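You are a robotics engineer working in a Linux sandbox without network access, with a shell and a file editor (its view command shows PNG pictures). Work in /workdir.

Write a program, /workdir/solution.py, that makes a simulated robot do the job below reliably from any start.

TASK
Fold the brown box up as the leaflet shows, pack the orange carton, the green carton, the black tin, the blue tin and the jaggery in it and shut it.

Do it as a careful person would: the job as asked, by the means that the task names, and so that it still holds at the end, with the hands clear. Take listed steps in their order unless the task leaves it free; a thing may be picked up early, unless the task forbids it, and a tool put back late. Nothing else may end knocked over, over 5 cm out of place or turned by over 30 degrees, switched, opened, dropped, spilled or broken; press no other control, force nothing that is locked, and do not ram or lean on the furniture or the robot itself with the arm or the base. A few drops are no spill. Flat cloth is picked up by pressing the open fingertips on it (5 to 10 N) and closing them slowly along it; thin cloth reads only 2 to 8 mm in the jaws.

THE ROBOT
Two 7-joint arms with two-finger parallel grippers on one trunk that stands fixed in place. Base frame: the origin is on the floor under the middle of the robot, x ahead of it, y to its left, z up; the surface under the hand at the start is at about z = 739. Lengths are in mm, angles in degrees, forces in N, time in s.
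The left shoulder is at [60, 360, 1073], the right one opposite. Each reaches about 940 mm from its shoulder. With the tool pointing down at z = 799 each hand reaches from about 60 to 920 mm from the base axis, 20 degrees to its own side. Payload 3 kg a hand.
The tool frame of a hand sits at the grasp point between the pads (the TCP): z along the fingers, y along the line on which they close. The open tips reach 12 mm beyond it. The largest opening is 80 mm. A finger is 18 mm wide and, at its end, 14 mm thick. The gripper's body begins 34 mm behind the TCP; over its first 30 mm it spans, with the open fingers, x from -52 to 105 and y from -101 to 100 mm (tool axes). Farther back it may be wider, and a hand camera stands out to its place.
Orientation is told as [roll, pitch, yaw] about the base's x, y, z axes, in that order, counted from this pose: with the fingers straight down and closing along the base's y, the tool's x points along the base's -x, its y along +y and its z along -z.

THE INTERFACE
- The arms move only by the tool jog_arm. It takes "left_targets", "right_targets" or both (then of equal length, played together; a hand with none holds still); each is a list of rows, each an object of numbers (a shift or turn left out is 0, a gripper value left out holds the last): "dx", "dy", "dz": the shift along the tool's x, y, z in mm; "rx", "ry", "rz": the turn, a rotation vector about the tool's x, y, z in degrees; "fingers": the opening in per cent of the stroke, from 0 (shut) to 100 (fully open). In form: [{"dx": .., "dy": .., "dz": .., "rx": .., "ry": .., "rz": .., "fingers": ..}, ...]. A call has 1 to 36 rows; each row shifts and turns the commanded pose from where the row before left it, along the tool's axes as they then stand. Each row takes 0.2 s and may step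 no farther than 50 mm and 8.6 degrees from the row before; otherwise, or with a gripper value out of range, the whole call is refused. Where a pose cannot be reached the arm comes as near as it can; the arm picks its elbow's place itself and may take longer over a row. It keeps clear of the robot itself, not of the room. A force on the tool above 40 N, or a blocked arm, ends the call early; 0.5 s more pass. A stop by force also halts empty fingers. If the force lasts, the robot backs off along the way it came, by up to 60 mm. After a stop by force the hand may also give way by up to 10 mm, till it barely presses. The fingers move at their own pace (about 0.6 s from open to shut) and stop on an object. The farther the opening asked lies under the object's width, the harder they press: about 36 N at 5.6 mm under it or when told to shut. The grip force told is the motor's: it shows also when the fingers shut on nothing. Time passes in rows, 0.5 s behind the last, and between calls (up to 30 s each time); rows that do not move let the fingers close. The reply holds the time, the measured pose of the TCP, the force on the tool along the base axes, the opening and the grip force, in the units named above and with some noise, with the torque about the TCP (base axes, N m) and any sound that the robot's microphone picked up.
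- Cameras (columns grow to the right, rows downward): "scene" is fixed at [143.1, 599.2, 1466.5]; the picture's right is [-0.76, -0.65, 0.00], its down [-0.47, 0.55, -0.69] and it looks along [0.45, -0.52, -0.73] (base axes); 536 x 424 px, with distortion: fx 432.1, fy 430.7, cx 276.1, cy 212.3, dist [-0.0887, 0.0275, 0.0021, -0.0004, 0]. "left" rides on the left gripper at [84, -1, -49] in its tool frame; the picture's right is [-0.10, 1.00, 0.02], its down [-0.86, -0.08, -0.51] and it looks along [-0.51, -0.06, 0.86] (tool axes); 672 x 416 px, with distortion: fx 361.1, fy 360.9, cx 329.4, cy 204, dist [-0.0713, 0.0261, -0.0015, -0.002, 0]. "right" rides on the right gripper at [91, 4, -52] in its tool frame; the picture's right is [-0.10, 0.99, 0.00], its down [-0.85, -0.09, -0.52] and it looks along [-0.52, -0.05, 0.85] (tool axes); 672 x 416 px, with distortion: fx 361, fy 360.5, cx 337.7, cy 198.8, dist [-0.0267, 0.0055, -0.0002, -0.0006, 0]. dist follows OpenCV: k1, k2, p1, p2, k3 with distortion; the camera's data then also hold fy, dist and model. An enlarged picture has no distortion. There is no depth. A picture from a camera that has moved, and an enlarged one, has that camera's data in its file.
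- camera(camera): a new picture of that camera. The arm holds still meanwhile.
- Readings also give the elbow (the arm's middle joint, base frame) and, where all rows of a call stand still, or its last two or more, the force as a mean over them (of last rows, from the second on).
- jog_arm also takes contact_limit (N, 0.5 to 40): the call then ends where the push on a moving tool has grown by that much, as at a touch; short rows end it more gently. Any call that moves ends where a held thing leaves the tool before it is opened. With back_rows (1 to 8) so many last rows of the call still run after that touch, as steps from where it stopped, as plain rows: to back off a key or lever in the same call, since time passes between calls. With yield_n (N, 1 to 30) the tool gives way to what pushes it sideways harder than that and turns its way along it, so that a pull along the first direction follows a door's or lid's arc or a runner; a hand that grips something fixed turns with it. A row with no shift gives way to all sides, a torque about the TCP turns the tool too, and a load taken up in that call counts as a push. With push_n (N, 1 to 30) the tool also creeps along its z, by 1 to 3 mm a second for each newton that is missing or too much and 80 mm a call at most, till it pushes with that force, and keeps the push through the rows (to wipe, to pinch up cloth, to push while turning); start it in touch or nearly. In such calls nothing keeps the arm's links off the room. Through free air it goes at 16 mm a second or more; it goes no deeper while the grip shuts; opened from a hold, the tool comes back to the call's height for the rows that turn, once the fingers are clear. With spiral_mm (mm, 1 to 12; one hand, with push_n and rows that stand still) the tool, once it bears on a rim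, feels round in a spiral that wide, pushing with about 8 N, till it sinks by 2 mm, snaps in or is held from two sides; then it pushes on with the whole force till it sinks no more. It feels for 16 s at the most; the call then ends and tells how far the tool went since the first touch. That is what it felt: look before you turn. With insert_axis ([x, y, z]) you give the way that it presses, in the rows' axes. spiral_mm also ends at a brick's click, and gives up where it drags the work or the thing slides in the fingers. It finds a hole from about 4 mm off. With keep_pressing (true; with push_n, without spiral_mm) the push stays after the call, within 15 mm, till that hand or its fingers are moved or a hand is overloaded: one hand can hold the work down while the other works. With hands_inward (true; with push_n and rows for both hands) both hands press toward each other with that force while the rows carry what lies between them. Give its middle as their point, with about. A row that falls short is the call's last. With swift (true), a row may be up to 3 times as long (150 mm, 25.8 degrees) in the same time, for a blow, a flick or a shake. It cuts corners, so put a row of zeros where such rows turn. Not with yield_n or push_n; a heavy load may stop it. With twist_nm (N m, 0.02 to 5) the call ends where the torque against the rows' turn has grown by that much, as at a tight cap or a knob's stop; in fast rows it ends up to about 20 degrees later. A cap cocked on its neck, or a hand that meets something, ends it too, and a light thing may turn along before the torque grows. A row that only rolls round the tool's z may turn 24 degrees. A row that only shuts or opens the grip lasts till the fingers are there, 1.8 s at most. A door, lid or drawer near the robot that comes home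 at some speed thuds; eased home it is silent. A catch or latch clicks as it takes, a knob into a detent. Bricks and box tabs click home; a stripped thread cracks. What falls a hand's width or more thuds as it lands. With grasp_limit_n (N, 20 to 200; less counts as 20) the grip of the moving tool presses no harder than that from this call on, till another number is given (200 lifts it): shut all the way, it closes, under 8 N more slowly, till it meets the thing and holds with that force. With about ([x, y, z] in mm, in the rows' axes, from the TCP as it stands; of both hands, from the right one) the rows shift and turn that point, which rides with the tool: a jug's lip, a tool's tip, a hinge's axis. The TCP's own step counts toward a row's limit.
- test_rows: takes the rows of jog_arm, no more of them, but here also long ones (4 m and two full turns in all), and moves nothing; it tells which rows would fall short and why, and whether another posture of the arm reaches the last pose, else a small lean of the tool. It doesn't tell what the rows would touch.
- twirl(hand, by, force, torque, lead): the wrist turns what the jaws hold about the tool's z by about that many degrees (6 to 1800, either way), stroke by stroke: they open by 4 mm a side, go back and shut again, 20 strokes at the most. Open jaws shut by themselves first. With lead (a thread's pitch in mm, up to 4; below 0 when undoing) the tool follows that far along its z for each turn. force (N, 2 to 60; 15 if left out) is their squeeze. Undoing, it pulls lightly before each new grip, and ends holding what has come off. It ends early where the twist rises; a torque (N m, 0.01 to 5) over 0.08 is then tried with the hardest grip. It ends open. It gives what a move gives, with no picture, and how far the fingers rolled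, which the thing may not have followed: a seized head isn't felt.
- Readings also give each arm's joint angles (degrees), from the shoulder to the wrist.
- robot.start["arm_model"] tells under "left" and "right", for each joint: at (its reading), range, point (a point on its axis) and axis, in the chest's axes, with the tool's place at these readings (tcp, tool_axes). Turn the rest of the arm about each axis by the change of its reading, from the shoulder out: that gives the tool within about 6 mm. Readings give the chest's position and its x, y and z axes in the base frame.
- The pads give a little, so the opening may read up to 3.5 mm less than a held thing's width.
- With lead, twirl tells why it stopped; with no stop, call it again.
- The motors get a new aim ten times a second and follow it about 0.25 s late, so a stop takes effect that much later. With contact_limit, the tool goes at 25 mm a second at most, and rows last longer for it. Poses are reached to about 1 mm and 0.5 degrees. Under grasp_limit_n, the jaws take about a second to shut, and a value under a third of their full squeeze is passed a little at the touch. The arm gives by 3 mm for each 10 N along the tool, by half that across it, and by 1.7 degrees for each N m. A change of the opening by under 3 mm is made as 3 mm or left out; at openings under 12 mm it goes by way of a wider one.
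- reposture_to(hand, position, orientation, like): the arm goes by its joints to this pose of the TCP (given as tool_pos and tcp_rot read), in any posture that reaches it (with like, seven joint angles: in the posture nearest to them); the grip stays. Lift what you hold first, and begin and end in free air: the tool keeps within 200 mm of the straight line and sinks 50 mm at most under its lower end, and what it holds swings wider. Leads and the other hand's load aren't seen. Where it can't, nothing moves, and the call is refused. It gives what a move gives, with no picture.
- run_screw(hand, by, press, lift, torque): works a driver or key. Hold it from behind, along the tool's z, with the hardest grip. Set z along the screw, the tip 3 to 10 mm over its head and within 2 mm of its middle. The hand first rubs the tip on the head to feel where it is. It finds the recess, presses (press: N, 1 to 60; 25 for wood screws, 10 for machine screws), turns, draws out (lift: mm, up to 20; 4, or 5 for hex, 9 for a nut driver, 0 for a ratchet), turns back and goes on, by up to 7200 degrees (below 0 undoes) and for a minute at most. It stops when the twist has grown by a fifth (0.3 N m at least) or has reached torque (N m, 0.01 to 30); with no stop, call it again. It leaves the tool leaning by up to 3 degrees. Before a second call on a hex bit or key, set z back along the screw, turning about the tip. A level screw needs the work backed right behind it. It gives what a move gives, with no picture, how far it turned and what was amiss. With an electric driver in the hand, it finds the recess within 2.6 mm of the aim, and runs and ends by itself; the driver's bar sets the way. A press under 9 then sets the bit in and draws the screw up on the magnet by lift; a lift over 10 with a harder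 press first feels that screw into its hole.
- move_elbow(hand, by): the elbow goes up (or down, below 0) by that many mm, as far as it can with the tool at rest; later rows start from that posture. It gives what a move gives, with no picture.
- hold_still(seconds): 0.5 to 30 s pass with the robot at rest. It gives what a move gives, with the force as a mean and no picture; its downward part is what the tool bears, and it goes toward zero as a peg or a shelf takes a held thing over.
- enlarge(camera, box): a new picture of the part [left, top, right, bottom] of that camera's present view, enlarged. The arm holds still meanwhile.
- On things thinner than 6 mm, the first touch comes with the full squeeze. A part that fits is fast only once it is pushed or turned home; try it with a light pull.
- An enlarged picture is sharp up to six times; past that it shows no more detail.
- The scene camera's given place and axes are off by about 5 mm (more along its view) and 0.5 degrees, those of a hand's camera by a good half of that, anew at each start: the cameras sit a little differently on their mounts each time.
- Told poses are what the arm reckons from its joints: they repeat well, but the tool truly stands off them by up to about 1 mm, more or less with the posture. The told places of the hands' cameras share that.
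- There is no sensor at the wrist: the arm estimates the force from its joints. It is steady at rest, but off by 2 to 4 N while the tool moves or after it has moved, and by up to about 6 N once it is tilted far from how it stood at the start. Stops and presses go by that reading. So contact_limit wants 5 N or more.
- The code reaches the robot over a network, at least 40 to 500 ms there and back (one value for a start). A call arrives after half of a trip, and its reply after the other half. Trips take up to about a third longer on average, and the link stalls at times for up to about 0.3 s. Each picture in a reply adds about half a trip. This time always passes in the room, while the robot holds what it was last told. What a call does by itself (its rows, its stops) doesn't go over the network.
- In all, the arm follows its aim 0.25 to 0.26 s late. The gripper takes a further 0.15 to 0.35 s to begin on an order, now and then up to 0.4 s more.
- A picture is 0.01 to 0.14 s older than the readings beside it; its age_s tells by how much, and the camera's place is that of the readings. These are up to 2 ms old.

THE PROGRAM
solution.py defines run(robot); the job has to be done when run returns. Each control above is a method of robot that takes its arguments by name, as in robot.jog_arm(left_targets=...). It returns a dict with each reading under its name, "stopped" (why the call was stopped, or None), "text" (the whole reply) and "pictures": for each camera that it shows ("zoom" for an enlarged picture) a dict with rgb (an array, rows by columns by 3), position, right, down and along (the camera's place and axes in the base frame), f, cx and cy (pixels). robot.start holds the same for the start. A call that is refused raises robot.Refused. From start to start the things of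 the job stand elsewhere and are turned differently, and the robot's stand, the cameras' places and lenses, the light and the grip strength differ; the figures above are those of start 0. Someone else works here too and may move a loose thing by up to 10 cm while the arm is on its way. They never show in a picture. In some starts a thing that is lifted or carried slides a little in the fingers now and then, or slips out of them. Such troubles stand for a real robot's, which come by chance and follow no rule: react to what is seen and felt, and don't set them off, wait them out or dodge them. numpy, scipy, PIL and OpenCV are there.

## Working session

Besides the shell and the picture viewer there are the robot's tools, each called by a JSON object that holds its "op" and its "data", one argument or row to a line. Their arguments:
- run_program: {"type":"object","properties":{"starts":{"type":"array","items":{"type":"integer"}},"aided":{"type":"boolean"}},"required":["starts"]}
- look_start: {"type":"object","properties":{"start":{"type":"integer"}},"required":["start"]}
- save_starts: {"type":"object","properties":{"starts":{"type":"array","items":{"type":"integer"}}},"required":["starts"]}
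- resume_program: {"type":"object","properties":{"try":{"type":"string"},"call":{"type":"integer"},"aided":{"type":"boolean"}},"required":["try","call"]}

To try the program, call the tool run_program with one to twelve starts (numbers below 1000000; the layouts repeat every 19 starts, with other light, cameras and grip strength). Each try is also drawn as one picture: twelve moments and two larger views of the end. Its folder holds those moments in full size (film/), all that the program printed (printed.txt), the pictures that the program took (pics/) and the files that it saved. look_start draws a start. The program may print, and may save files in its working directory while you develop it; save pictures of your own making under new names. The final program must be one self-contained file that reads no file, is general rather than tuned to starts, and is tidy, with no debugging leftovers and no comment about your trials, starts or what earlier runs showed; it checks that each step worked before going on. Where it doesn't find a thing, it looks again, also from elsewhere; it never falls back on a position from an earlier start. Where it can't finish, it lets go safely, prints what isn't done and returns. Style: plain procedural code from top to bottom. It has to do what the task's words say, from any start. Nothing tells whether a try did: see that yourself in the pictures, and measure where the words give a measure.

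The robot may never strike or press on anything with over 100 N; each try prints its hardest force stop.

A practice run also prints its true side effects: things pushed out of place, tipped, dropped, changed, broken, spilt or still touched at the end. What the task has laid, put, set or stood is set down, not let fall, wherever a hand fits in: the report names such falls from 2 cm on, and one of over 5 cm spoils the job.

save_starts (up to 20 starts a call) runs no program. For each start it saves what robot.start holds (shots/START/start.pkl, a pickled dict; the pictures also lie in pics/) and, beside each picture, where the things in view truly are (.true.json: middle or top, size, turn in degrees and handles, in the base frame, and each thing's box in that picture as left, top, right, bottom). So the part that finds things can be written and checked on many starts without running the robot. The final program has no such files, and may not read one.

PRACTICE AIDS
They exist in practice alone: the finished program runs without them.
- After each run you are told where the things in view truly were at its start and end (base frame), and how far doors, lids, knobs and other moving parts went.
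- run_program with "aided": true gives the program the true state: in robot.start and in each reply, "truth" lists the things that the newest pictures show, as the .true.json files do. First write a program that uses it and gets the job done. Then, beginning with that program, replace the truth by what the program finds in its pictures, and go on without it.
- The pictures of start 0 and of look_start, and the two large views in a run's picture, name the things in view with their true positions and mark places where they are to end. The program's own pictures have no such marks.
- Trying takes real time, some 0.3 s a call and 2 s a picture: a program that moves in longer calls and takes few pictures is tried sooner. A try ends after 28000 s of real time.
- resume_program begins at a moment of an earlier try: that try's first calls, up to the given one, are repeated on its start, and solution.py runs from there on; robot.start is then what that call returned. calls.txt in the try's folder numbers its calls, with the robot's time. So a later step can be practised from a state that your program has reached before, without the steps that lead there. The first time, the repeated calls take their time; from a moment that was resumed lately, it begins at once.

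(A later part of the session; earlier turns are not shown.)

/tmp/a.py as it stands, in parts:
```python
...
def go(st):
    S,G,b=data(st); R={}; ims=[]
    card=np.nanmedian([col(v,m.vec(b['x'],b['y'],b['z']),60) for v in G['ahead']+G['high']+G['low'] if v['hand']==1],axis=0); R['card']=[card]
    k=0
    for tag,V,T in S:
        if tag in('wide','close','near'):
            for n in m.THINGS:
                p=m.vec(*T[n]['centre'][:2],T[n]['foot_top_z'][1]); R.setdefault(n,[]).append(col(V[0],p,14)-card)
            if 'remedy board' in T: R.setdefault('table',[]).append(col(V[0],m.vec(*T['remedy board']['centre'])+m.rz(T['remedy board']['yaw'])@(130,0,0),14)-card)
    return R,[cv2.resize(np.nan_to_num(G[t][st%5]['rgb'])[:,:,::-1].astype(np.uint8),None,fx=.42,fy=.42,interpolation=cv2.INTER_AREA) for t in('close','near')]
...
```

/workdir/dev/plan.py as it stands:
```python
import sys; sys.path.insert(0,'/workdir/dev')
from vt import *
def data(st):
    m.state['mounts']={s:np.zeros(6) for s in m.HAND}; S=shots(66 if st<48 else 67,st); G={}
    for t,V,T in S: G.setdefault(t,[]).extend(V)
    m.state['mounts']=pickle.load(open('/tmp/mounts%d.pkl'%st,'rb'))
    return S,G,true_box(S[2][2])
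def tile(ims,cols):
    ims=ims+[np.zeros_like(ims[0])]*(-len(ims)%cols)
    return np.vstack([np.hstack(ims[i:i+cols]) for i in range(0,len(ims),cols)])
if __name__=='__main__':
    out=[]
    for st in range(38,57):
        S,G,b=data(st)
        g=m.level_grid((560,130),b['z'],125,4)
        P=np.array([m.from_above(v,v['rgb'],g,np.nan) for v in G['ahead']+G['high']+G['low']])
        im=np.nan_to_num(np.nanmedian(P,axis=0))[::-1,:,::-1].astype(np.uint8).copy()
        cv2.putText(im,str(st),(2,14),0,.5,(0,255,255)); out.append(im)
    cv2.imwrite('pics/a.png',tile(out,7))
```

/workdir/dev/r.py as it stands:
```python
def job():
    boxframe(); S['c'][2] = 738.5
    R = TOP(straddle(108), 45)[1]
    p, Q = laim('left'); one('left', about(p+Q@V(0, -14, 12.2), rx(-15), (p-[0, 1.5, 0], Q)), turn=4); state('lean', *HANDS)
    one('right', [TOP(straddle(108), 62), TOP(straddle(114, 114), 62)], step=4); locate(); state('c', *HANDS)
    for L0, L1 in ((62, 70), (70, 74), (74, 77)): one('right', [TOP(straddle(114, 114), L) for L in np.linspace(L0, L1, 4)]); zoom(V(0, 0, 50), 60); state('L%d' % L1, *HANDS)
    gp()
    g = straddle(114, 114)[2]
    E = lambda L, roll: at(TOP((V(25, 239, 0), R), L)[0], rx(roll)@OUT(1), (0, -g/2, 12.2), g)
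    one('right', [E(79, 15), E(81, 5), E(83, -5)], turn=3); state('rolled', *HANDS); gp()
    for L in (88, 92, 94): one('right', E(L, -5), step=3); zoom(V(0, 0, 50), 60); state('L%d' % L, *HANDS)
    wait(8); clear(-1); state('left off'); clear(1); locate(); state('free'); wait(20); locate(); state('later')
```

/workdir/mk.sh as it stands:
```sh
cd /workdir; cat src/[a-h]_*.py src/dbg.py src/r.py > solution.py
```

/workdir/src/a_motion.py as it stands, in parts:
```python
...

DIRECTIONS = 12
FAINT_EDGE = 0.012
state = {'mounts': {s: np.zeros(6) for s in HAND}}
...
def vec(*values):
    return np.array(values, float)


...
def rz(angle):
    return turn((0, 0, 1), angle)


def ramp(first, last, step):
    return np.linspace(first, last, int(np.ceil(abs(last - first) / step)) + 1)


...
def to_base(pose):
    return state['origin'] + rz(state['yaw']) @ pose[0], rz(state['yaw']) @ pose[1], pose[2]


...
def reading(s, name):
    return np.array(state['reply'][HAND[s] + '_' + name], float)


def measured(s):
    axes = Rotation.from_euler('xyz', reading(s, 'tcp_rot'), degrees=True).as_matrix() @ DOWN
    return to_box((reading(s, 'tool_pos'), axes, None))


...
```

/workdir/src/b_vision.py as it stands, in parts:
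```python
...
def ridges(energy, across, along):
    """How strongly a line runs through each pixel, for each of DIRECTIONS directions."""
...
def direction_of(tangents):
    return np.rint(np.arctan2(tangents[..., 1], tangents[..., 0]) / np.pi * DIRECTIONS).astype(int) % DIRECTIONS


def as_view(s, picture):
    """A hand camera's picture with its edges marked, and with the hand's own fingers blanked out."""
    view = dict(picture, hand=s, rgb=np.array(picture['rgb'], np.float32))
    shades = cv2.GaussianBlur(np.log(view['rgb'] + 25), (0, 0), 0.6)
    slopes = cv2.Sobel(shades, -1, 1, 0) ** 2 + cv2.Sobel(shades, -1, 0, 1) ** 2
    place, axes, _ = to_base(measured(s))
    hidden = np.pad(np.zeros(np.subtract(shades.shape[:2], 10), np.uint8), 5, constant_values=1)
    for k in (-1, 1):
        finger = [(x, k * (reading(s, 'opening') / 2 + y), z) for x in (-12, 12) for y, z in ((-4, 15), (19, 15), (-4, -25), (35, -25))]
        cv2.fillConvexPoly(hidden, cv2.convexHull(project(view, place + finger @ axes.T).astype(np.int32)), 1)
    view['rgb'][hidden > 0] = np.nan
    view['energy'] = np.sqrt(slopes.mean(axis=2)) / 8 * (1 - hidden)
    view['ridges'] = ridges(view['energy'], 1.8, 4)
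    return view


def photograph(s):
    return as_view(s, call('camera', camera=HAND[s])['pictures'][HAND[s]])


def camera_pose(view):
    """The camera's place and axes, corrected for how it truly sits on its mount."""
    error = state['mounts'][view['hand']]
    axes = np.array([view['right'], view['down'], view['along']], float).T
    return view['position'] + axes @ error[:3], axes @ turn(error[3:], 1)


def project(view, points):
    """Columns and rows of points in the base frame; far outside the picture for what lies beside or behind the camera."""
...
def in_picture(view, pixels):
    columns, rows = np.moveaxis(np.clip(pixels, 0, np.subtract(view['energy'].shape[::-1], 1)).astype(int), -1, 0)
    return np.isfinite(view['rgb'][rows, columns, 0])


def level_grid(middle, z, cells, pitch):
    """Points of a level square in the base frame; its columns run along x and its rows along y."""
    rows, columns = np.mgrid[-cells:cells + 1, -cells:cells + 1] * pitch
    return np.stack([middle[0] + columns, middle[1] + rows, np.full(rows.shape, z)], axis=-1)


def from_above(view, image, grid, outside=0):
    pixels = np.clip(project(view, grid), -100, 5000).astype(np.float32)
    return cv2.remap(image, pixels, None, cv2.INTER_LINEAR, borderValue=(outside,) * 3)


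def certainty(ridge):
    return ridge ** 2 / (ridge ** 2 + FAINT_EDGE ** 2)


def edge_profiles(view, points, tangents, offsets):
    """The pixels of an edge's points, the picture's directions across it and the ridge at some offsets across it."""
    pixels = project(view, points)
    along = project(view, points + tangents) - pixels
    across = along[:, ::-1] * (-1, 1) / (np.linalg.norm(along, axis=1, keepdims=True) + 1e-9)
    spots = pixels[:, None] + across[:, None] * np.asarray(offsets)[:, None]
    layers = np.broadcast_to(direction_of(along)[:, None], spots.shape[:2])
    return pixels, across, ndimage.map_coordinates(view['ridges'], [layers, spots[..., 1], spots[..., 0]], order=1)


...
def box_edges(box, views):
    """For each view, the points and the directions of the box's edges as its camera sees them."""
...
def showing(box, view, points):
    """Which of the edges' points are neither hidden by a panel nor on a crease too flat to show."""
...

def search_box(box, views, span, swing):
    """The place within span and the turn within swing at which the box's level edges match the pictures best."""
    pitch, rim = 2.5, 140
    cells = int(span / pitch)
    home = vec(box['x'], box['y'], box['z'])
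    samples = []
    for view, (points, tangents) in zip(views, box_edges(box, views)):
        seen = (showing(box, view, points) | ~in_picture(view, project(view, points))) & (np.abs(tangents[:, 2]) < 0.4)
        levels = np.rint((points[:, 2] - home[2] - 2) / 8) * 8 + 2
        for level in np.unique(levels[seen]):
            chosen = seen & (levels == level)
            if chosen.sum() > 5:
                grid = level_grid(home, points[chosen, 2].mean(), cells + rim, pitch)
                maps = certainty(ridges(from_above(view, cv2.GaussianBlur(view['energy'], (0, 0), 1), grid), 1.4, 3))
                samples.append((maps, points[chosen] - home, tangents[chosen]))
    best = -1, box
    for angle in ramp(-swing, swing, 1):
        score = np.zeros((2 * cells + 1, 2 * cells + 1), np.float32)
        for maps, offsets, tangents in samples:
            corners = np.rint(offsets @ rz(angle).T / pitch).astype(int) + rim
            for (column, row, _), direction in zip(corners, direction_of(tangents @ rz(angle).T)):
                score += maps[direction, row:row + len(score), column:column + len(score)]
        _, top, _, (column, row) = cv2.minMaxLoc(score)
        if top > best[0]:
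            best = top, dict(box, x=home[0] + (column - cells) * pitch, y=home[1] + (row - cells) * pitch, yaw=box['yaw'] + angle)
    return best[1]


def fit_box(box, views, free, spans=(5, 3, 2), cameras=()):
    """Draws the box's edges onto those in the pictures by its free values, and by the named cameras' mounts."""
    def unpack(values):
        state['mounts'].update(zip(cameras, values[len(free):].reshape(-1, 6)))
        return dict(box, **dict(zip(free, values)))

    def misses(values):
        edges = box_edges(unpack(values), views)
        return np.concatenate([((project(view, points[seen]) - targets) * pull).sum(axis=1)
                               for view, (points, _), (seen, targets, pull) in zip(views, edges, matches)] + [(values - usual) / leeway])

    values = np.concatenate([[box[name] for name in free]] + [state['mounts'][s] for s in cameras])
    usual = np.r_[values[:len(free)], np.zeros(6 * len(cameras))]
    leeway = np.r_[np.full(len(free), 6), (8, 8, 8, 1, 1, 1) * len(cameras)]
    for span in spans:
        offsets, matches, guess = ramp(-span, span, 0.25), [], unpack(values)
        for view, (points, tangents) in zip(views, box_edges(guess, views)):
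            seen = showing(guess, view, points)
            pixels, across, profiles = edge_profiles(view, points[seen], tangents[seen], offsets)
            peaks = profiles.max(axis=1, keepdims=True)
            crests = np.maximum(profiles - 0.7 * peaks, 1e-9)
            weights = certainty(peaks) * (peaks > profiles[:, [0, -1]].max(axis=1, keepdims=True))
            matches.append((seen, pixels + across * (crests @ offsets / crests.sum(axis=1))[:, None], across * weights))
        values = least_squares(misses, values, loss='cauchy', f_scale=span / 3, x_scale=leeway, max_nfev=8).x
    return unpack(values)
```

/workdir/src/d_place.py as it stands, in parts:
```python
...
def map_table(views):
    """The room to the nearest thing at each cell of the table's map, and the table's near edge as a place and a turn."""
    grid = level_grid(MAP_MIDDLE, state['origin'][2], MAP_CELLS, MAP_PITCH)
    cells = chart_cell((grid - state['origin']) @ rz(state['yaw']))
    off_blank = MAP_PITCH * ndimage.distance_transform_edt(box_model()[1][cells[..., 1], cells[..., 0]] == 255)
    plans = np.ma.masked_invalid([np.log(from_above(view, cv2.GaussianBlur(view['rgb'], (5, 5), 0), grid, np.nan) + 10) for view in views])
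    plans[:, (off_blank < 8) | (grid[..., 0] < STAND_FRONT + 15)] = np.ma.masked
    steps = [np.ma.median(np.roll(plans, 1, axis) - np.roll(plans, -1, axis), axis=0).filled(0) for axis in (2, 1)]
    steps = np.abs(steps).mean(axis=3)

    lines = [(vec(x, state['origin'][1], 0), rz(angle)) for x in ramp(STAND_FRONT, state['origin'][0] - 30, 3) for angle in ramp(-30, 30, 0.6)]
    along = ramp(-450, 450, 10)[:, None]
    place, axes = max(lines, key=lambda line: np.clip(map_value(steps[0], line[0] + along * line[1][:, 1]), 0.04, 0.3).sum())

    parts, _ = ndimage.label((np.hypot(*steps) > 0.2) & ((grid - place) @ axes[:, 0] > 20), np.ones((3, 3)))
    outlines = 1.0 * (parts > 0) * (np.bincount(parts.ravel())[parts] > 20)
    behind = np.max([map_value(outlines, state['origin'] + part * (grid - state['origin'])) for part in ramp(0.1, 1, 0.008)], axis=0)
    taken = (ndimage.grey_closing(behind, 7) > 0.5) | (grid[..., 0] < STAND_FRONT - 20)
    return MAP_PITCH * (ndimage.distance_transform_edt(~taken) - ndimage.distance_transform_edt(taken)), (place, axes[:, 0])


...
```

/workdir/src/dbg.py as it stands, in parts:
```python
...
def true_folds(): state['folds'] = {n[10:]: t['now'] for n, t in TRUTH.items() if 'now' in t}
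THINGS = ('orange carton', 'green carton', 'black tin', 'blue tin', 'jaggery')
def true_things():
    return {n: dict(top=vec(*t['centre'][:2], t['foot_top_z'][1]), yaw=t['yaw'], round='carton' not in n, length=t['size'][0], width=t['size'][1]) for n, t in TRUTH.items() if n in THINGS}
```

View /workdir/pics/a.png

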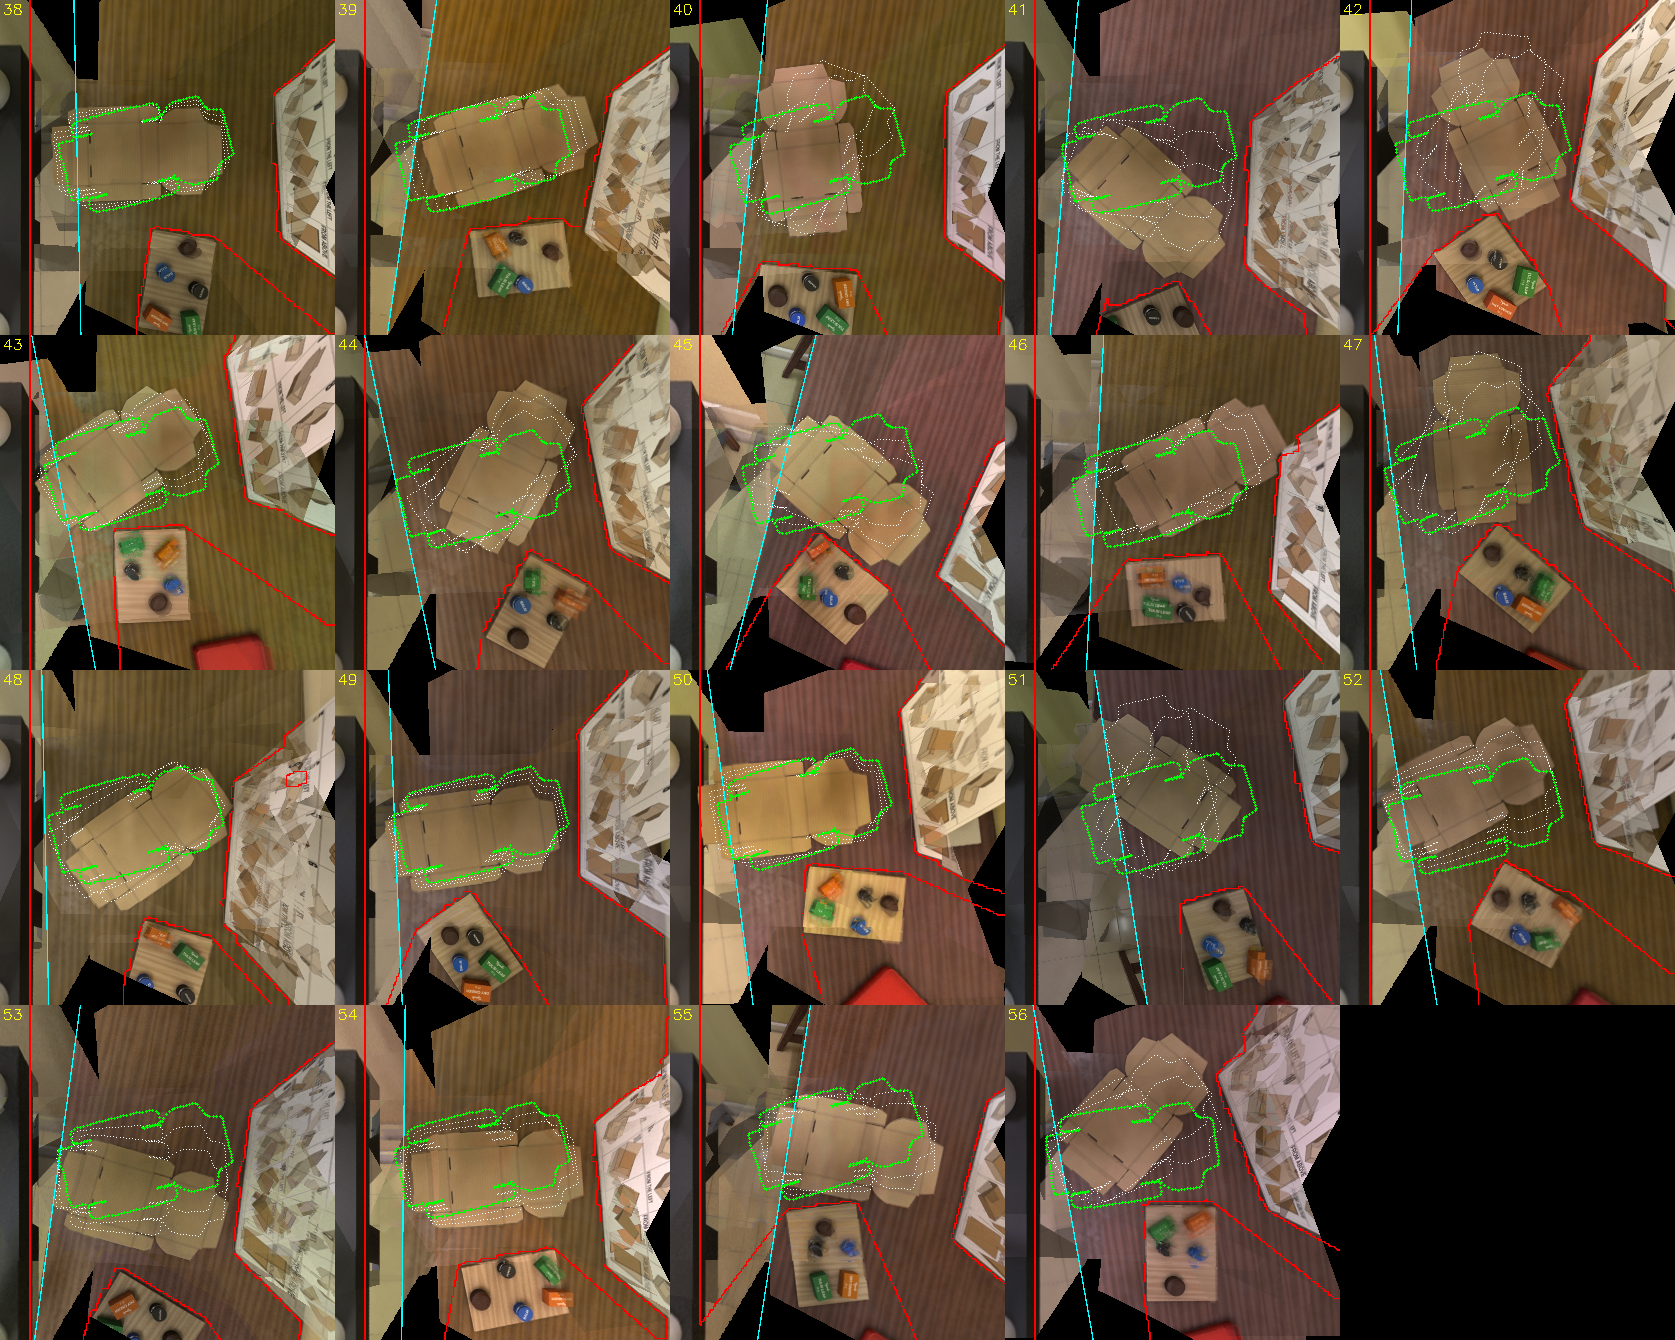

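```bash
cd /workdir && sed -i "s/^            R.setdefault('table'/            if 'remedy board' in T: R.setdefault('table'/" /tmp/a.py && OMP_NUM_THREADS=1 python -W ignore /tmp/a.py 2>&1 | tail -8
```

```text
card           [4.52 4.53 4.78 5.02 5.02] [0.13 0.15 0.2  0.27 0.28] [-0.58 -0.44 -0.34 -0.2  -0.2 ]
orange carton  [-0.57 -0.48 -0.22  0.09  0.35] [0.11 0.23 0.36 0.46 0.52] [-1.6  -0.88 -0.45 -0.19  0.15]
green carton   [-0.74 -0.57 -0.32 -0.01  0.16] [-1.07 -0.94 -0.69 -0.49 -0.29] [-0.66 -0.47 -0.27 -0.1   0.12]
black tin      [-1.41 -1.3  -0.91 -0.54  0.29] [-0.22 -0.17 -0.12 -0.08 -0.06] [0.02 0.1  0.18 0.39 0.49]
blue tin       [-0.85 -0.57 -0.27 -0.02  0.34] [-1.11 -1.01 -0.59 -0.43 -0.27] [0.53 0.67 0.84 1.04 1.14]
jaggery        [-1.1  -0.98 -0.67 -0.44 -0.21] [-0.07  0.03  0.07  0.12  0.15] [-0.01  0.02  0.13  0.21  0.3 ]
table          [-0.74 -0.65 -0.41 -0.02  0.01] [-0.05 -0.04  0.05  0.11  0.13] [-0.38 -0.31 -0.03  0.32  0.33]
```

View /workdir/pics/a.png

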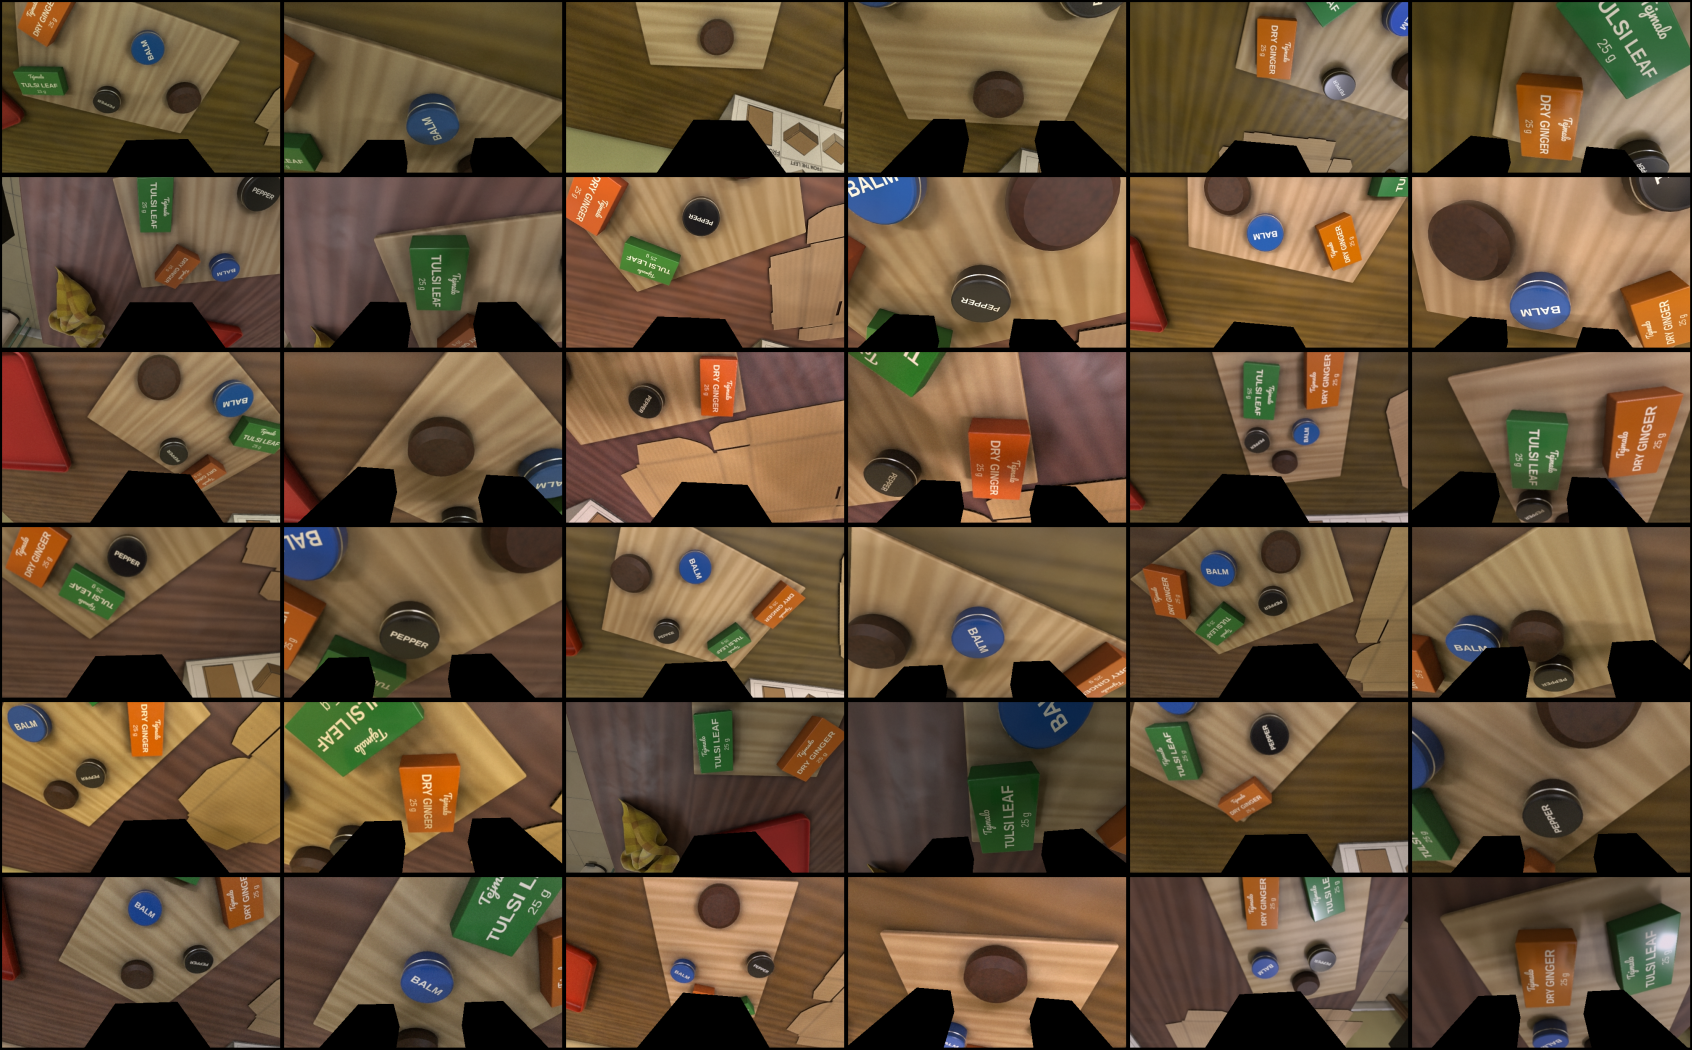

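```bash
cd /workdir && python - <<'E'
p='src/b_vision.py'; s=open(p).read()
a=s.index("def as_view"); b=s.index("def photograph")
s=s[:a]+'''def edge_energy(rgb):
    shades = cv2.GaussianBlur(np.log(rgb + 25), (0, 0), 0.6)
    slopes = cv2.Sobel(shades, -1, 1, 0) ** 2 + cv2.Sobel(shades, -1, 0, 1) ** 2
    return np.nan_to_num(np.sqrt(slopes.mean(axis=2)) / 8)


def as_view(s, picture):
    """A hand camera's picture with its edges marked, and with the hand's own fingers blanked out."""
    view = dict(picture, hand=s, rgb=np.full(np.shape(picture['rgb']), np.nan, np.float32))
    view['rgb'][1:-1, 1:-1] = picture['rgb'][1:-1, 1:-1]
    place, axes, _ = to_base(measured(s))
    for k in (-1, 1):
        finger = [(x, k * (reading(s, 'opening') / 2 + y), z) for x in (-11, 11) for y, z in ((-3, 14), (18, 14), (-3, -25), (34, -25))]
        cv2.fillConvexPoly(view['rgb'], cv2.convexHull(project(view, place + finger @ axes.T).astype(np.int32)), (np.nan,) * 3)
    view['energy'] = edge_energy(view['rgb'])
    view['ridges'] = ridges(view['energy'], 1.8, 4)
    view['rgb'] = cv2.GaussianBlur(view['rgb'], (9, 9), 0.8)
    return view


'''+s[b:]
a=s.index("def search_box"); b=s.index("def fit_box")
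s=s[:a]+'''def search_box(box, views, span, swing):
    """The place within span and the turn within swing at which the box's level edges match the pictures best."""
    pitch, rim = 2.5, 140
    cells = int(span / pitch)
    home = vec(box['x'], box['y'], box['z'])
    samples = []
    for view, (points, tangents) in zip(views, box_edges(box, views)):
        seen = (showing(box, view, points) | ~in_picture(view, project(view, points))) & (np.abs(tangents[:, 2]) < 0.4)
        levels = np.rint((points[:, 2] - home[2] - 2) / 8)
        for level in np.unique(levels[seen]):
            chosen = seen & (levels == level)
            if chosen.sum() > 5:
                grid = level_grid(home, points[chosen, 2].mean(), cells + rim, pitch)
                maps = certainty(ridges(from_above(view, cv2.GaussianBlur(view['energy'], (0, 0), 1), grid), 1.4, 3))
                samples.append((maps, (points[chosen] - home) / pitch, tangents[chosen]))
    best = -1, box
    for angle in ramp(-swing, swing, 1):
        score = sum(line_scores(maps, offsets @ rz(angle).T, tangents @ rz(angle).T, rim) for maps, offsets, tangents in samples)
        _, top, _, (column, row) = cv2.minMaxLoc(score)
        if top > best[0]:
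            best = top, dict(box, x=home[0] + (column - cells) * pitch, y=home[1] + (row - cells) * pitch, yaw=box['yaw'] + angle)
    return best[1]


'''+s[b:]
s=s.replace('''def edge_profiles(''','''def line_scores(maps, offsets, tangents, rim):
    """For each cell of ridge maps, less a rim, how well an outline matches that is laid about that cell."""
    size = len(maps[0]) - 2 * rim
    score = np.zeros((size, size), np.float32)
    for (column, row, _), direction in zip(np.rint(offsets).astype(int) + rim, direction_of(tangents)):
        score += maps[direction, row:row + size, column:column + size]
    return score


def edge_profiles(''')
open(p,'w').write(s)
p='src/d_place.py'; s=open(p).read()
s=s.replace("cv2.GaussianBlur(view['rgb'], (5, 5), 0)","view['rgb']"); open(p,'w').write(s)
p='src/a_motion.py'; s=open(p).read()
s=s.replace("DIRECTIONS = 12","""THING_HEIGHT = 20
THINGS = {      # usual sizes, and colours against the card's as shade, red over green and blue over green, with their spreads
    'orange carton': dict(round=False, length=70.5, width=42.5, taper=0, tint=(-0.22, 0.36, -0.5), spread=(0.35, 0.11, 0.45)),
    'green carton': dict(round=False, length=70.5, width=42.5, taper=0, tint=(-0.32, -0.7, -0.27), spread=(0.35, 0.22, 0.22)),
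    'black tin': dict(round=True, length=44, width=44, taper=0, tint=(-0.9, -0.13, 0.2), spread=(0.4, 0.07, 0.17)),
    'blue tin': dict(round=True, length=44, width=44, taper=0, tint=(-0.27, -0.65, 0.84), spread=(0.35, 0.27, 0.22)),
    'jaggery': dict(round=True, length=52.5, width=52.5, taper=0.14, tint=(-0.68, 0.07, 0.13), spread=(0.28, 0.07, 0.13))}

DIRECTIONS = 12""")
open(p,'w').write(s)
p='src/dbg.py'; s=open(p).read()
s=s.replace("THINGS = ('orange carton', 'green carton', 'black tin', 'blue tin', 'jaggery')\n",""); open(p,'w').write(s)
E
cat > src/c_things.py <<'E'
# ---------------------------------------------------------------- the things to pack

def tint_of(rgb):
    red, green, blue = np.moveaxis(np.log(rgb + 10), -1, 0)
    return np.stack([(red + green + blue) / 3, red - green, blue - green], axis=-1)


def rim_of(thing):
    """Points round a thing's foot, from its middle, and the rim's direction at each."""
    if thing['round']:
        normals = np.array([rz(angle)[:, 0] for angle in range(0, 360, 10)])
        points = normals * thing['width'] / 2
    else:
        sides = [(rz(angle), part) for angle in (0, 90, 180, 270) for part in np.linspace(-0.85, 0.85, 9)]
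        normals = np.array([axes[:, 0] for axes, _ in sides])
        points = np.array([axes @ (1, part, 0) for axes, part in sides]) * (thing['length'] / 2, thing['width'] / 2, 0)
    return points @ rz(thing['yaw']).T, normals @ rz(thing['yaw'] + 90).T


def outline_maps(view, grid):
    return certainty(ridges(edge_energy(from_above(view, view['rgb'], grid, np.nan)), 1.5, 2.5) / 2)


def spot_thing(kind, views, middle, span):
    """The likeliest place for a thing of some kind within span, by its colour and by the outline of its top."""
    pitch, rim = 2, 24
    grid = level_grid(middle, middle[2], int(span / pitch) + rim, pitch)
    tints = np.array([tint_of(from_above(view, view['rgb'], grid, np.nan)) for view in views]) - state['card']
    seen = np.isfinite(tints[..., 0]).sum(axis=0).clip(len(views) / 2)
    likeness = np.nansum(np.exp(-(((tints - kind['tint']) / kind['spread']) ** 2).sum(axis=-1) ** 2 / 32), axis=0) / seen
    likeness = cv2.blur(likeness, (15, 15))[rim:-rim, rim:-rim]
    maps = sum(outline_maps(view, grid) for view in views) / seen
    finds = []
    for yaw in [0] if kind['round'] else range(0, 180, 6):
        for scale in (0.95, 1, 1.05):
            points, tangents = rim_of(dict(kind, yaw=yaw))
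            score = likeness * line_scores(maps, points * scale * (1 - kind['taper']) / pitch, tangents, rim) / len(points)
            _, top, _, (column, row) = cv2.minMaxLoc(score)
            finds.append(dict(kind, top=grid[row + rim, column + rim], yaw=yaw, likeness=likeness[row, column], match=top))
    return max(finds, key=lambda thing: thing['match'])


def fit_thing(thing, views, tops, steps):
    """Draws the outlines of a thing's top and foot onto the pictures, at the best of some heights, by steps of its values."""
    def placed(shape):
        points, tangents = rim_of(shape)
        score, count = 0, 0
        for view, (top_maps, foot_maps) in zip(views, maps):
            facing = np.cross(camera_pose(view)[0] - thing['top'] - points, tangents)[:, 2] > 0
            score += line_scores(top_maps, points * (1 - thing['taper']), tangents, rim) + line_scores(foot_maps, points[facing], tangents[facing], rim)
            count += len(points) + facing.sum()
        _, best, _, (column, row) = cv2.minMaxLoc(score)
        return dict(shape, top=grid[row + rim, column + rim], match=best / count)

    rim, fits = 48, []
    views = [view for view in views if in_picture(view, project(view, thing['top']))] or views
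    for top in tops:
        grid = level_grid(thing['top'], top, rim + 22, 1)
        maps = [[outline_maps(view, grid - (0, 0, depth)) for depth in (0, THING_HEIGHT)] for view in views]
        fit = placed(thing)
        for name, step in list(steps.items()) * 2:
            fit = max((placed(dict(fit, **{name: thing[name] + k * step})) for k in (0, -1, 1, -2, 2, -3, 3, -4, 4)), key=lambda shape: shape['match'])
        fits.append(fit)
    return max(fits, key=lambda shape: shape['match'])


E
sh mk.sh; cat > dev/th.py <<'E'
import sys; sys.path.insert(0,'/workdir/dev')
from plan import *
from multiprocessing import Pool
def err(t,T):
    return np.r_[t['top']-(*T['centre'][:2],T['foot_top_z'][1]),0 if t['round'] else (t['yaw']-T['yaw']+90)%180-90,t['width']-T['size'][1],0 if t['round'] else t['length']-T['size'][0],100*t['likeness'],100*t['match']]
def go(st):
    S,G,b=data(st); R=[]; z=b['z']
    m.state['card']=np.nanmedian([m.tint_of(m.from_above(v,v['rgb'],m.level_grid((b['x'],b['y']),z,12,5),np.nan)) for v in G['ahead']+G['high']+G['low'] if v['hand']==1],axis=(0,1,2))
    T=[x for x in S if x[0]=='wide'][-1][2]; N=[x for x in S if x[0]=='near']; names=[n for n in T if n in m.THINGS]
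    for n,(_,V,T2) in zip(names,N):
        t0=time.time(); t=m.spot_thing(m.THINGS[n],G['wide'],m.vec(620,-220,z+26),300); e0=err(t,T[n]); t1=time.time()
        t=m.fit_thing(t,G['wide'],z+m.vec(20,28),dict(yaw=1.5,width=1,length=1.3)); e1=err(t,T[n]); t2=time.time()
        u=m.spot_thing(t,V,t['top'],110); u=m.fit_thing(u,V,z+m.vec(20,28),dict(yaw=1.5)); e2=err(u,T2[n])
        R.append((st,n,e0,e1,e2,t1-t0,t2-t1))
    return R
if __name__=='__main__':
    with Pool(2) as p: R=sum(p.map(go,range(38,57)),[])
    print('time',np.mean([r[5:] for r in R],axis=0))
    for n in m.THINGS:
        for k in (2,3,4):
            A=np.array([r[k] for r in R if r[1]==n]); print('%-13s'%n,k,'min',A.min(0).round(),'max',A.max(0).round(),'mean',A.mean(0)[:6])
    for r in R:
        for k in (3,4):
            if np.abs(r[k][:3]).max()>4: print(r[0],r[1],k,r[k])
E
OMP_NUM_THREADS=1 python -W ignore dev/th.py
```

```text
time [0.3 0.2]
orange carton 2 min [-25. -11.  -4.  -4.  -2.  -4.  41.  21.] max [ 3.  3.  0.  3.  2.  4. 81. 45.] mean [-3.4 -0.1 -2.  -0.6  0.1 -0.1]
orange carton 3 min [-4. -2. -8. -2. -2. -6. 41. 39.] max [ 8.  3.  2.  2.  2.  2. 81. 76.] mean [ 0.3  0.4 -1.2 -0.  -0.4 -0.7]
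orange carton 4 min [-12.  -3.  -8. -90.  -2.  -6.  52.  43.] max [ 5. 17.  2. 90.  2.  2. 85. 90.] mean [-1.   2.4 -1.2  1.4 -0.4 -0.7]
green carton  2 min [-24. -10.  -4. -81.  -2.  -4.  62.  36.] max [ 3.  2.  0.  3.  2.  4. 86. 55.] mean [-2.6 -0.9 -2.  -3.9  0.1 -0.1]
green carton  3 min [-18. -11.  -2. -87.  -2.  -2.  62.  26.] max [ 1.  2.  2.  2.  0.  1. 86. 85.] mean [-1.7 -0.8  0.  -4.3 -0.4 -1. ]
green carton  4 min [-30.  -9.  -8. -88.  -2.  -2.  67.  44.] max [ 8. 14.  2. 72.  0.  1. 88. 89.] mean [-3.   0.5 -1.2 -5.7 -0.4 -1. ]
black tin     2 min [-17.  -5.  -4.   0.  -2.   0.  79.  45.] max [ 1.  2. -0.  0.  4.  0. 94. 71.] mean [-1.3  0.2 -1.9  0.   2.3  0. ]
black tin     3 min [-4. -1. -2.  0. -2.  0. 79. 55.] max [ 0.  2.  2.  0.  0.  0. 94. 77.] mean [-0.9  0.   0.1  0.  -0.5  0. ]
black tin     4 min [-5. -2. -2.  0. -2.  0. 81. 57.] max [ 1.  2.  2.  0.  0.  0. 94. 78.] mean [-1.1 -0.4  0.1  0.  -0.5  0. ]
blue tin      2 min [-3. -2. -4.  0. -2.  0. 73. 51.] max [ 3.  2. -0.  0.  4.  0. 88. 67.] mean [-0.3 -0.1 -1.9  0.   2.3  0. ]
blue tin      3 min [-4. -2. -2.  0. -2.  0. 73. 48.] max [ 1.  1.  2.  0.  0.  0. 88. 74.] mean [-0.8 -0.1  0.1  0.  -0.3  0. ]
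blue tin      4 min [-3. -2. -6.  0. -2.  0. 66. 59.] max [ 4.  1.  2.  0.  0.  0. 87. 81.] mean [-0.6 -0.3 -0.3  0.  -0.3  0. ]
jaggery       2 min [-6. -4. -4.  0. -2.  0. 95. 47.] max [  3.   3.  -0.   0.   4.   0. 100.  77.] mean [-2.9 -0.4 -2.3  0.   0.7  0. ]
jaggery       3 min [-4. -2. -8.  0. -4.  0. 95. 43.] max [  1.   1.   2.   0.   8.   0. 100.  59.] mean [-0.5 -0.3 -1.2  0.  -0.2  0. ]
jaggery       4 min [ -4.  -2. -10.   0.  -4.   0.  86.  37.] max [ 7.  2.  2.  0.  8.  0. 99. 60.] mean [ 0.2 -0.4 -2.9  0.  -0.2  0. ]
39 jaggery 3 [ 1.  -1.  -7.5  0.   7.5  0.  98.3 49.7]
39 jaggery 4 [ 2.  -1.  -7.5  0.   7.5  0.  99.3 59.4]
40 jaggery 4 [ 7.   2.  -9.5  0.   1.5  0.  98.3 54.3]
41 green carton 4 [  8.   14.   -5.5 -88.    0.5  -1.7  78.1  54.2]
42 jaggery 4 [ 6.   2.  -8.5  0.   1.5  0.  98.8 53.4]
43 green carton 4 [-12.    6.   -1.5 -14.    0.5  -0.1  86.2  51. ]
44 orange carton 4 [-6.  17.  -2.5 89.5  0.5 -0.5 66.2 56. ]
45 orange carton 3 [ 5.   3.  -8.5  1.   0.5  1.9 41.4 70. ]
45 orange carton 4 [ 5.   3.  -8.5 -0.5  0.5  1.9 52.2 71.7]
45 black tin 4 [-5.  -1.   1.5  0.   0.   0.  93.9 65.6]
45 blue tin 4 [ 4.   0.  -6.5  0.   0.   0.  81.6 70.9]
45 jaggery 4 [ 5.  -1.  -8.5  0.   1.5  0.  86.4 57.3]
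46 orange carton 4 [-12.   10.   -8.5 -90.   -1.5  -5.8  79.4  61.4]
46 green carton 3 [-18.  -11.   -0.5 -87.   -1.5  -1.9  75.9  25.9]
46 green carton 4 [ -9.   -9.   -8.5 -78.   -1.5  -1.9  84.7  43.8]
46 jaggery 3 [ 0.   1.  -8.5  0.   6.5  0.  95.5 46.6]
46 jaggery 4 [ 2.   1.  -8.5  0.   6.5  0.  97.2 57.8]
50 orange carton 3 [ 2.   3.  -7.5  0.  -1.5 -0.1 61.  39.4]
51 orange carton 3 [ 8.  -2.  -8.5  0.   1.5  1.4 62.5 69. ]
51 orange carton 4 [ 1.  15.  -8.5  0.   1.5  1.4 77.7 42.7]
52 orange carton 4 [ 0.   8.  -1.5 19.   1.5  0.8 85.3 46.9]
52 green carton 4 [-9.  -3.  -1.5  0.5 -0.5  0.8 88.5 46. ]
53 green carton 4 [-30.    1.   -8.5  71.5  -1.5  -1.2  80.1  45.1]
56 jaggery 4 [ 6.   1.  -6.5  0.   0.5  0.  98.9 54.7]
```

```bash
cd /workdir && python - <<'E'
p='src/c_things.py'; s=open(p).read()
a=s.index("def outline_maps"); b=s.index("    finds = []")
s=s[:a]+'''def thing_maps(kind, view, grid, pitch):
    """On a level grid: how like a thing the colour is, and ridge maps in which the bounds of that colour count most."""
    plan = from_above(view, view['rgb'], grid, np.nan)
    misfit = (((tint_of(plan) - state['card'] - kind['tint']) / kind['spread']) ** 2).sum(axis=-1)
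    likeness = np.nan_to_num(np.exp(-misfit ** 2 / 40)).astype(np.float32)
    unlettered = cv2.morphologyEx(likeness, cv2.MORPH_CLOSE, cv2.getStructuringElement(cv2.MORPH_ELLIPSE, (12 // pitch + 1,) * 2))
    bounds = ndimage.morphological_gradient(unlettered, 8 // pitch + 1)
    return likeness, certainty(ridges(edge_energy(plan), 1.5, 2.5) / 2) * (0.25 + 0.75 * bounds)


def spot_thing(kind, views, middle, span):
    """The likeliest place for a thing of some kind within span, by its colour and by the outline of its top."""
    pitch, rim = 2, 24
    grid = level_grid(middle, middle[2], int(span / pitch) + rim, pitch)
    seen = sum(in_picture(view, project(view, grid)) for view in views).clip(len(views) / 2)
    likeness, maps = (sum(parts) / seen for parts in zip(*[thing_maps(kind, view, grid, pitch) for view in views]))
    likeness = cv2.blur(likeness, (15, 15))[rim:-rim, rim:-rim]
'''+s[b:]
open(p,'w').write(s)
E
sh mk.sh; OMP_NUM_THREADS=1 python -W ignore dev/th.py
```

```text
multiprocessing.pool.RemoteTraceback: 
"""
Traceback (most recent call last):
  File "/workdir/dev/th.py", line 12, in go
    t=m.fit_thing(t,G['wide'],z+m.vec(20,28),dict(yaw=1.5,width=1,length=1.3)); e1=err(t,T[n]); t2=time.time()
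  File "/workdir/solution.py", line 550, in fit_thing
    maps = [[outline_maps(view, grid - (0, 0, depth)) for depth in (0, THING_HEIGHT)] for view in views]
             ^^^^^^^^^^^^
NameError: name 'outline_maps' is not defined. Did you mean: 'thing_maps'?
"""

The above exception was the direct cause of the following exception:

Traceback (most recent call last):
  File "/workdir/dev/th.py", line 17, in <module>
    with Pool(2) as p: R=sum(p.map(go,range(38,57)),[])
                             ~~~~~^^^^^^^^^^^^^^^^^
NameError: name 'outline_maps' is not defined
```

```bash
cd /workdir && sed -i "s/outline_maps(view, grid - (0, 0, depth))/thing_maps(thing, view, grid - (0, 0, depth), 1)[1]/" src/c_things.py && sh mk.sh; OMP_NUM_THREADS=1 python -W ignore dev/th.py 2>&1 | tail -32
```

```text
green carton  2 min [-8. -5. -4. -3. -2. -4. 67. 31.] max [ 3.  1.  0.  3.  2.  4. 84. 51.] mean [-1.1 -0.2 -2.   0.2  0.1 -0.1]
green carton  3 min [-3. -1. -2. -0. -2. -2. 67. 37.] max [ 1.  2.  2.  2.  0.  1. 84. 67.] mean [-0.6 -0.1  0.   0.3 -0.8 -0.9]
green carton  4 min [-3. -2. -2. -1. -2. -2. 69. 60.] max [ 1.  3.  2.  1.  0.  1. 81. 76.] mean [-0.4  0.   0.   0.1 -0.8 -0.9]
black tin     2 min [-4. -1. -4.  0. -2.  0. 81. 34.] max [ 1.  2. -0.  0.  4.  0. 95. 61.] mean [-0.1  0.4 -1.9  0.   2.3  0. ]
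black tin     3 min [-4. -1. -2.  0. -2.  0. 81. 45.] max [ 0.  2.  2.  0.  1.  0. 95. 62.] mean [-1.   0.   0.1  0.  -0.5  0. ]
black tin     4 min [-3. -2. -6.  0. -2.  0. 82. 43.] max [ 5.  2.  2.  0.  1.  0. 95. 69.] mean [-0.6 -0.2 -0.3  0.  -0.5  0. ]
blue tin      2 min [-4. -2. -4.  0. -2.  0. 76. 49.] max [ 3.  2. -0.  0.  4.  0. 90. 67.] mean [-0.6 -0.1 -1.9  0.   2.3  0. ]
blue tin      3 min [-4. -2. -2.  0. -2.  0. 76. 44.] max [ 1.  1.  2.  0.  0.  0. 90. 69.] mean [-0.8 -0.2  0.1  0.  -0.3  0. ]
blue tin      4 min [-3. -2. -6.  0. -2.  0. 69. 56.] max [ 4.  1.  2.  0.  0.  0. 88. 77.] mean [-0.6 -0.3 -0.3  0.  -0.3  0. ]
jaggery       2 min [-6. -4. -4.  0. -2.  0. 86. 31.] max [258. 409.  -0.   0.   4.   0. 100.  69.] mean [23.8 37.2 -2.3  0.   0.7  0. ]
jaggery       3 min [-3. -2. -8.  0. -4.  0. 86. 16.] max [255. 407.   2.   0.   6.   0. 100.  52.] mean [24.9 37.5 -0.8  0.  -0.2  0. ]
jaggery       4 min [-50.  -2. -10.   0.  -4.   0.   0.   0.] max [123. 275.   2.   0.   6.   0. 100.  48.] mean [10.  26.8 -4.1  0.  -0.2  0. ]
40 jaggery 4 [ 7.   2.  -9.5  0.   1.5  0.  97.6 43.9]
41 jaggery 3 [224.  310.    0.5   0.   -2.5   0.   85.8  19.3]
41 jaggery 4 [ 92.  178.   -7.5   0.   -2.5   0.    0.    0. ]
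42 jaggery 4 [ 6.   2.  -8.5  0.   1.5  0.  92.3 46.8]
43 jaggery 4 [ 6.   0.  -7.5  0.   1.5  0.  98.8 34.1]
44 jaggery 4 [ 5.   2.  -7.5  0.   0.5  0.  94.8 23.2]
45 orange carton 3 [ 5.   3.  -8.5 -0.5  0.5  1.9 44.4 57.8]
45 orange carton 4 [ 5.   3.  -8.5 -0.5  0.5  1.9 56.3 59.6]
45 black tin 4 [ 5.   1.  -6.5  0.   0.   0.  94.6 42.7]
45 blue tin 4 [ 4.   0.  -6.5  0.   0.   0.  83.5 62.6]
45 jaggery 4 [ 5.   0.  -8.5  0.   1.5  0.  91.  27.1]
46 jaggery 3 [ 0.   1.  -8.5  0.   6.5  0.  96.3 39. ]
46 jaggery 4 [ 2.   1.  -8.5  0.   6.5  0.  97.7 41.1]
48 jaggery 3 [255.  407.    1.5   0.   -0.5   0.   87.5  16. ]
48 jaggery 4 [123.  275.   -6.5   0.   -0.5   0.    0.    0. ]
50 orange carton 3 [ 2.   3.  -7.5  0.  -1.5 -0.1 63.8 34.1]
52 orange carton 3 [-2.  19.  -1.5 89.5 -1.5 -5.7 78.7 20.7]
52 orange carton 4 [-1.  10.  -1.5 17.5 -1.5 -5.7 81.  36.1]
55 jaggery 4 [-50.   58.   -1.5   0.   -1.5   0.   97.1  18.7]
56 jaggery 4 [ 6.   1.  -6.5  0.   0.5  0.  99.  31.1]
```

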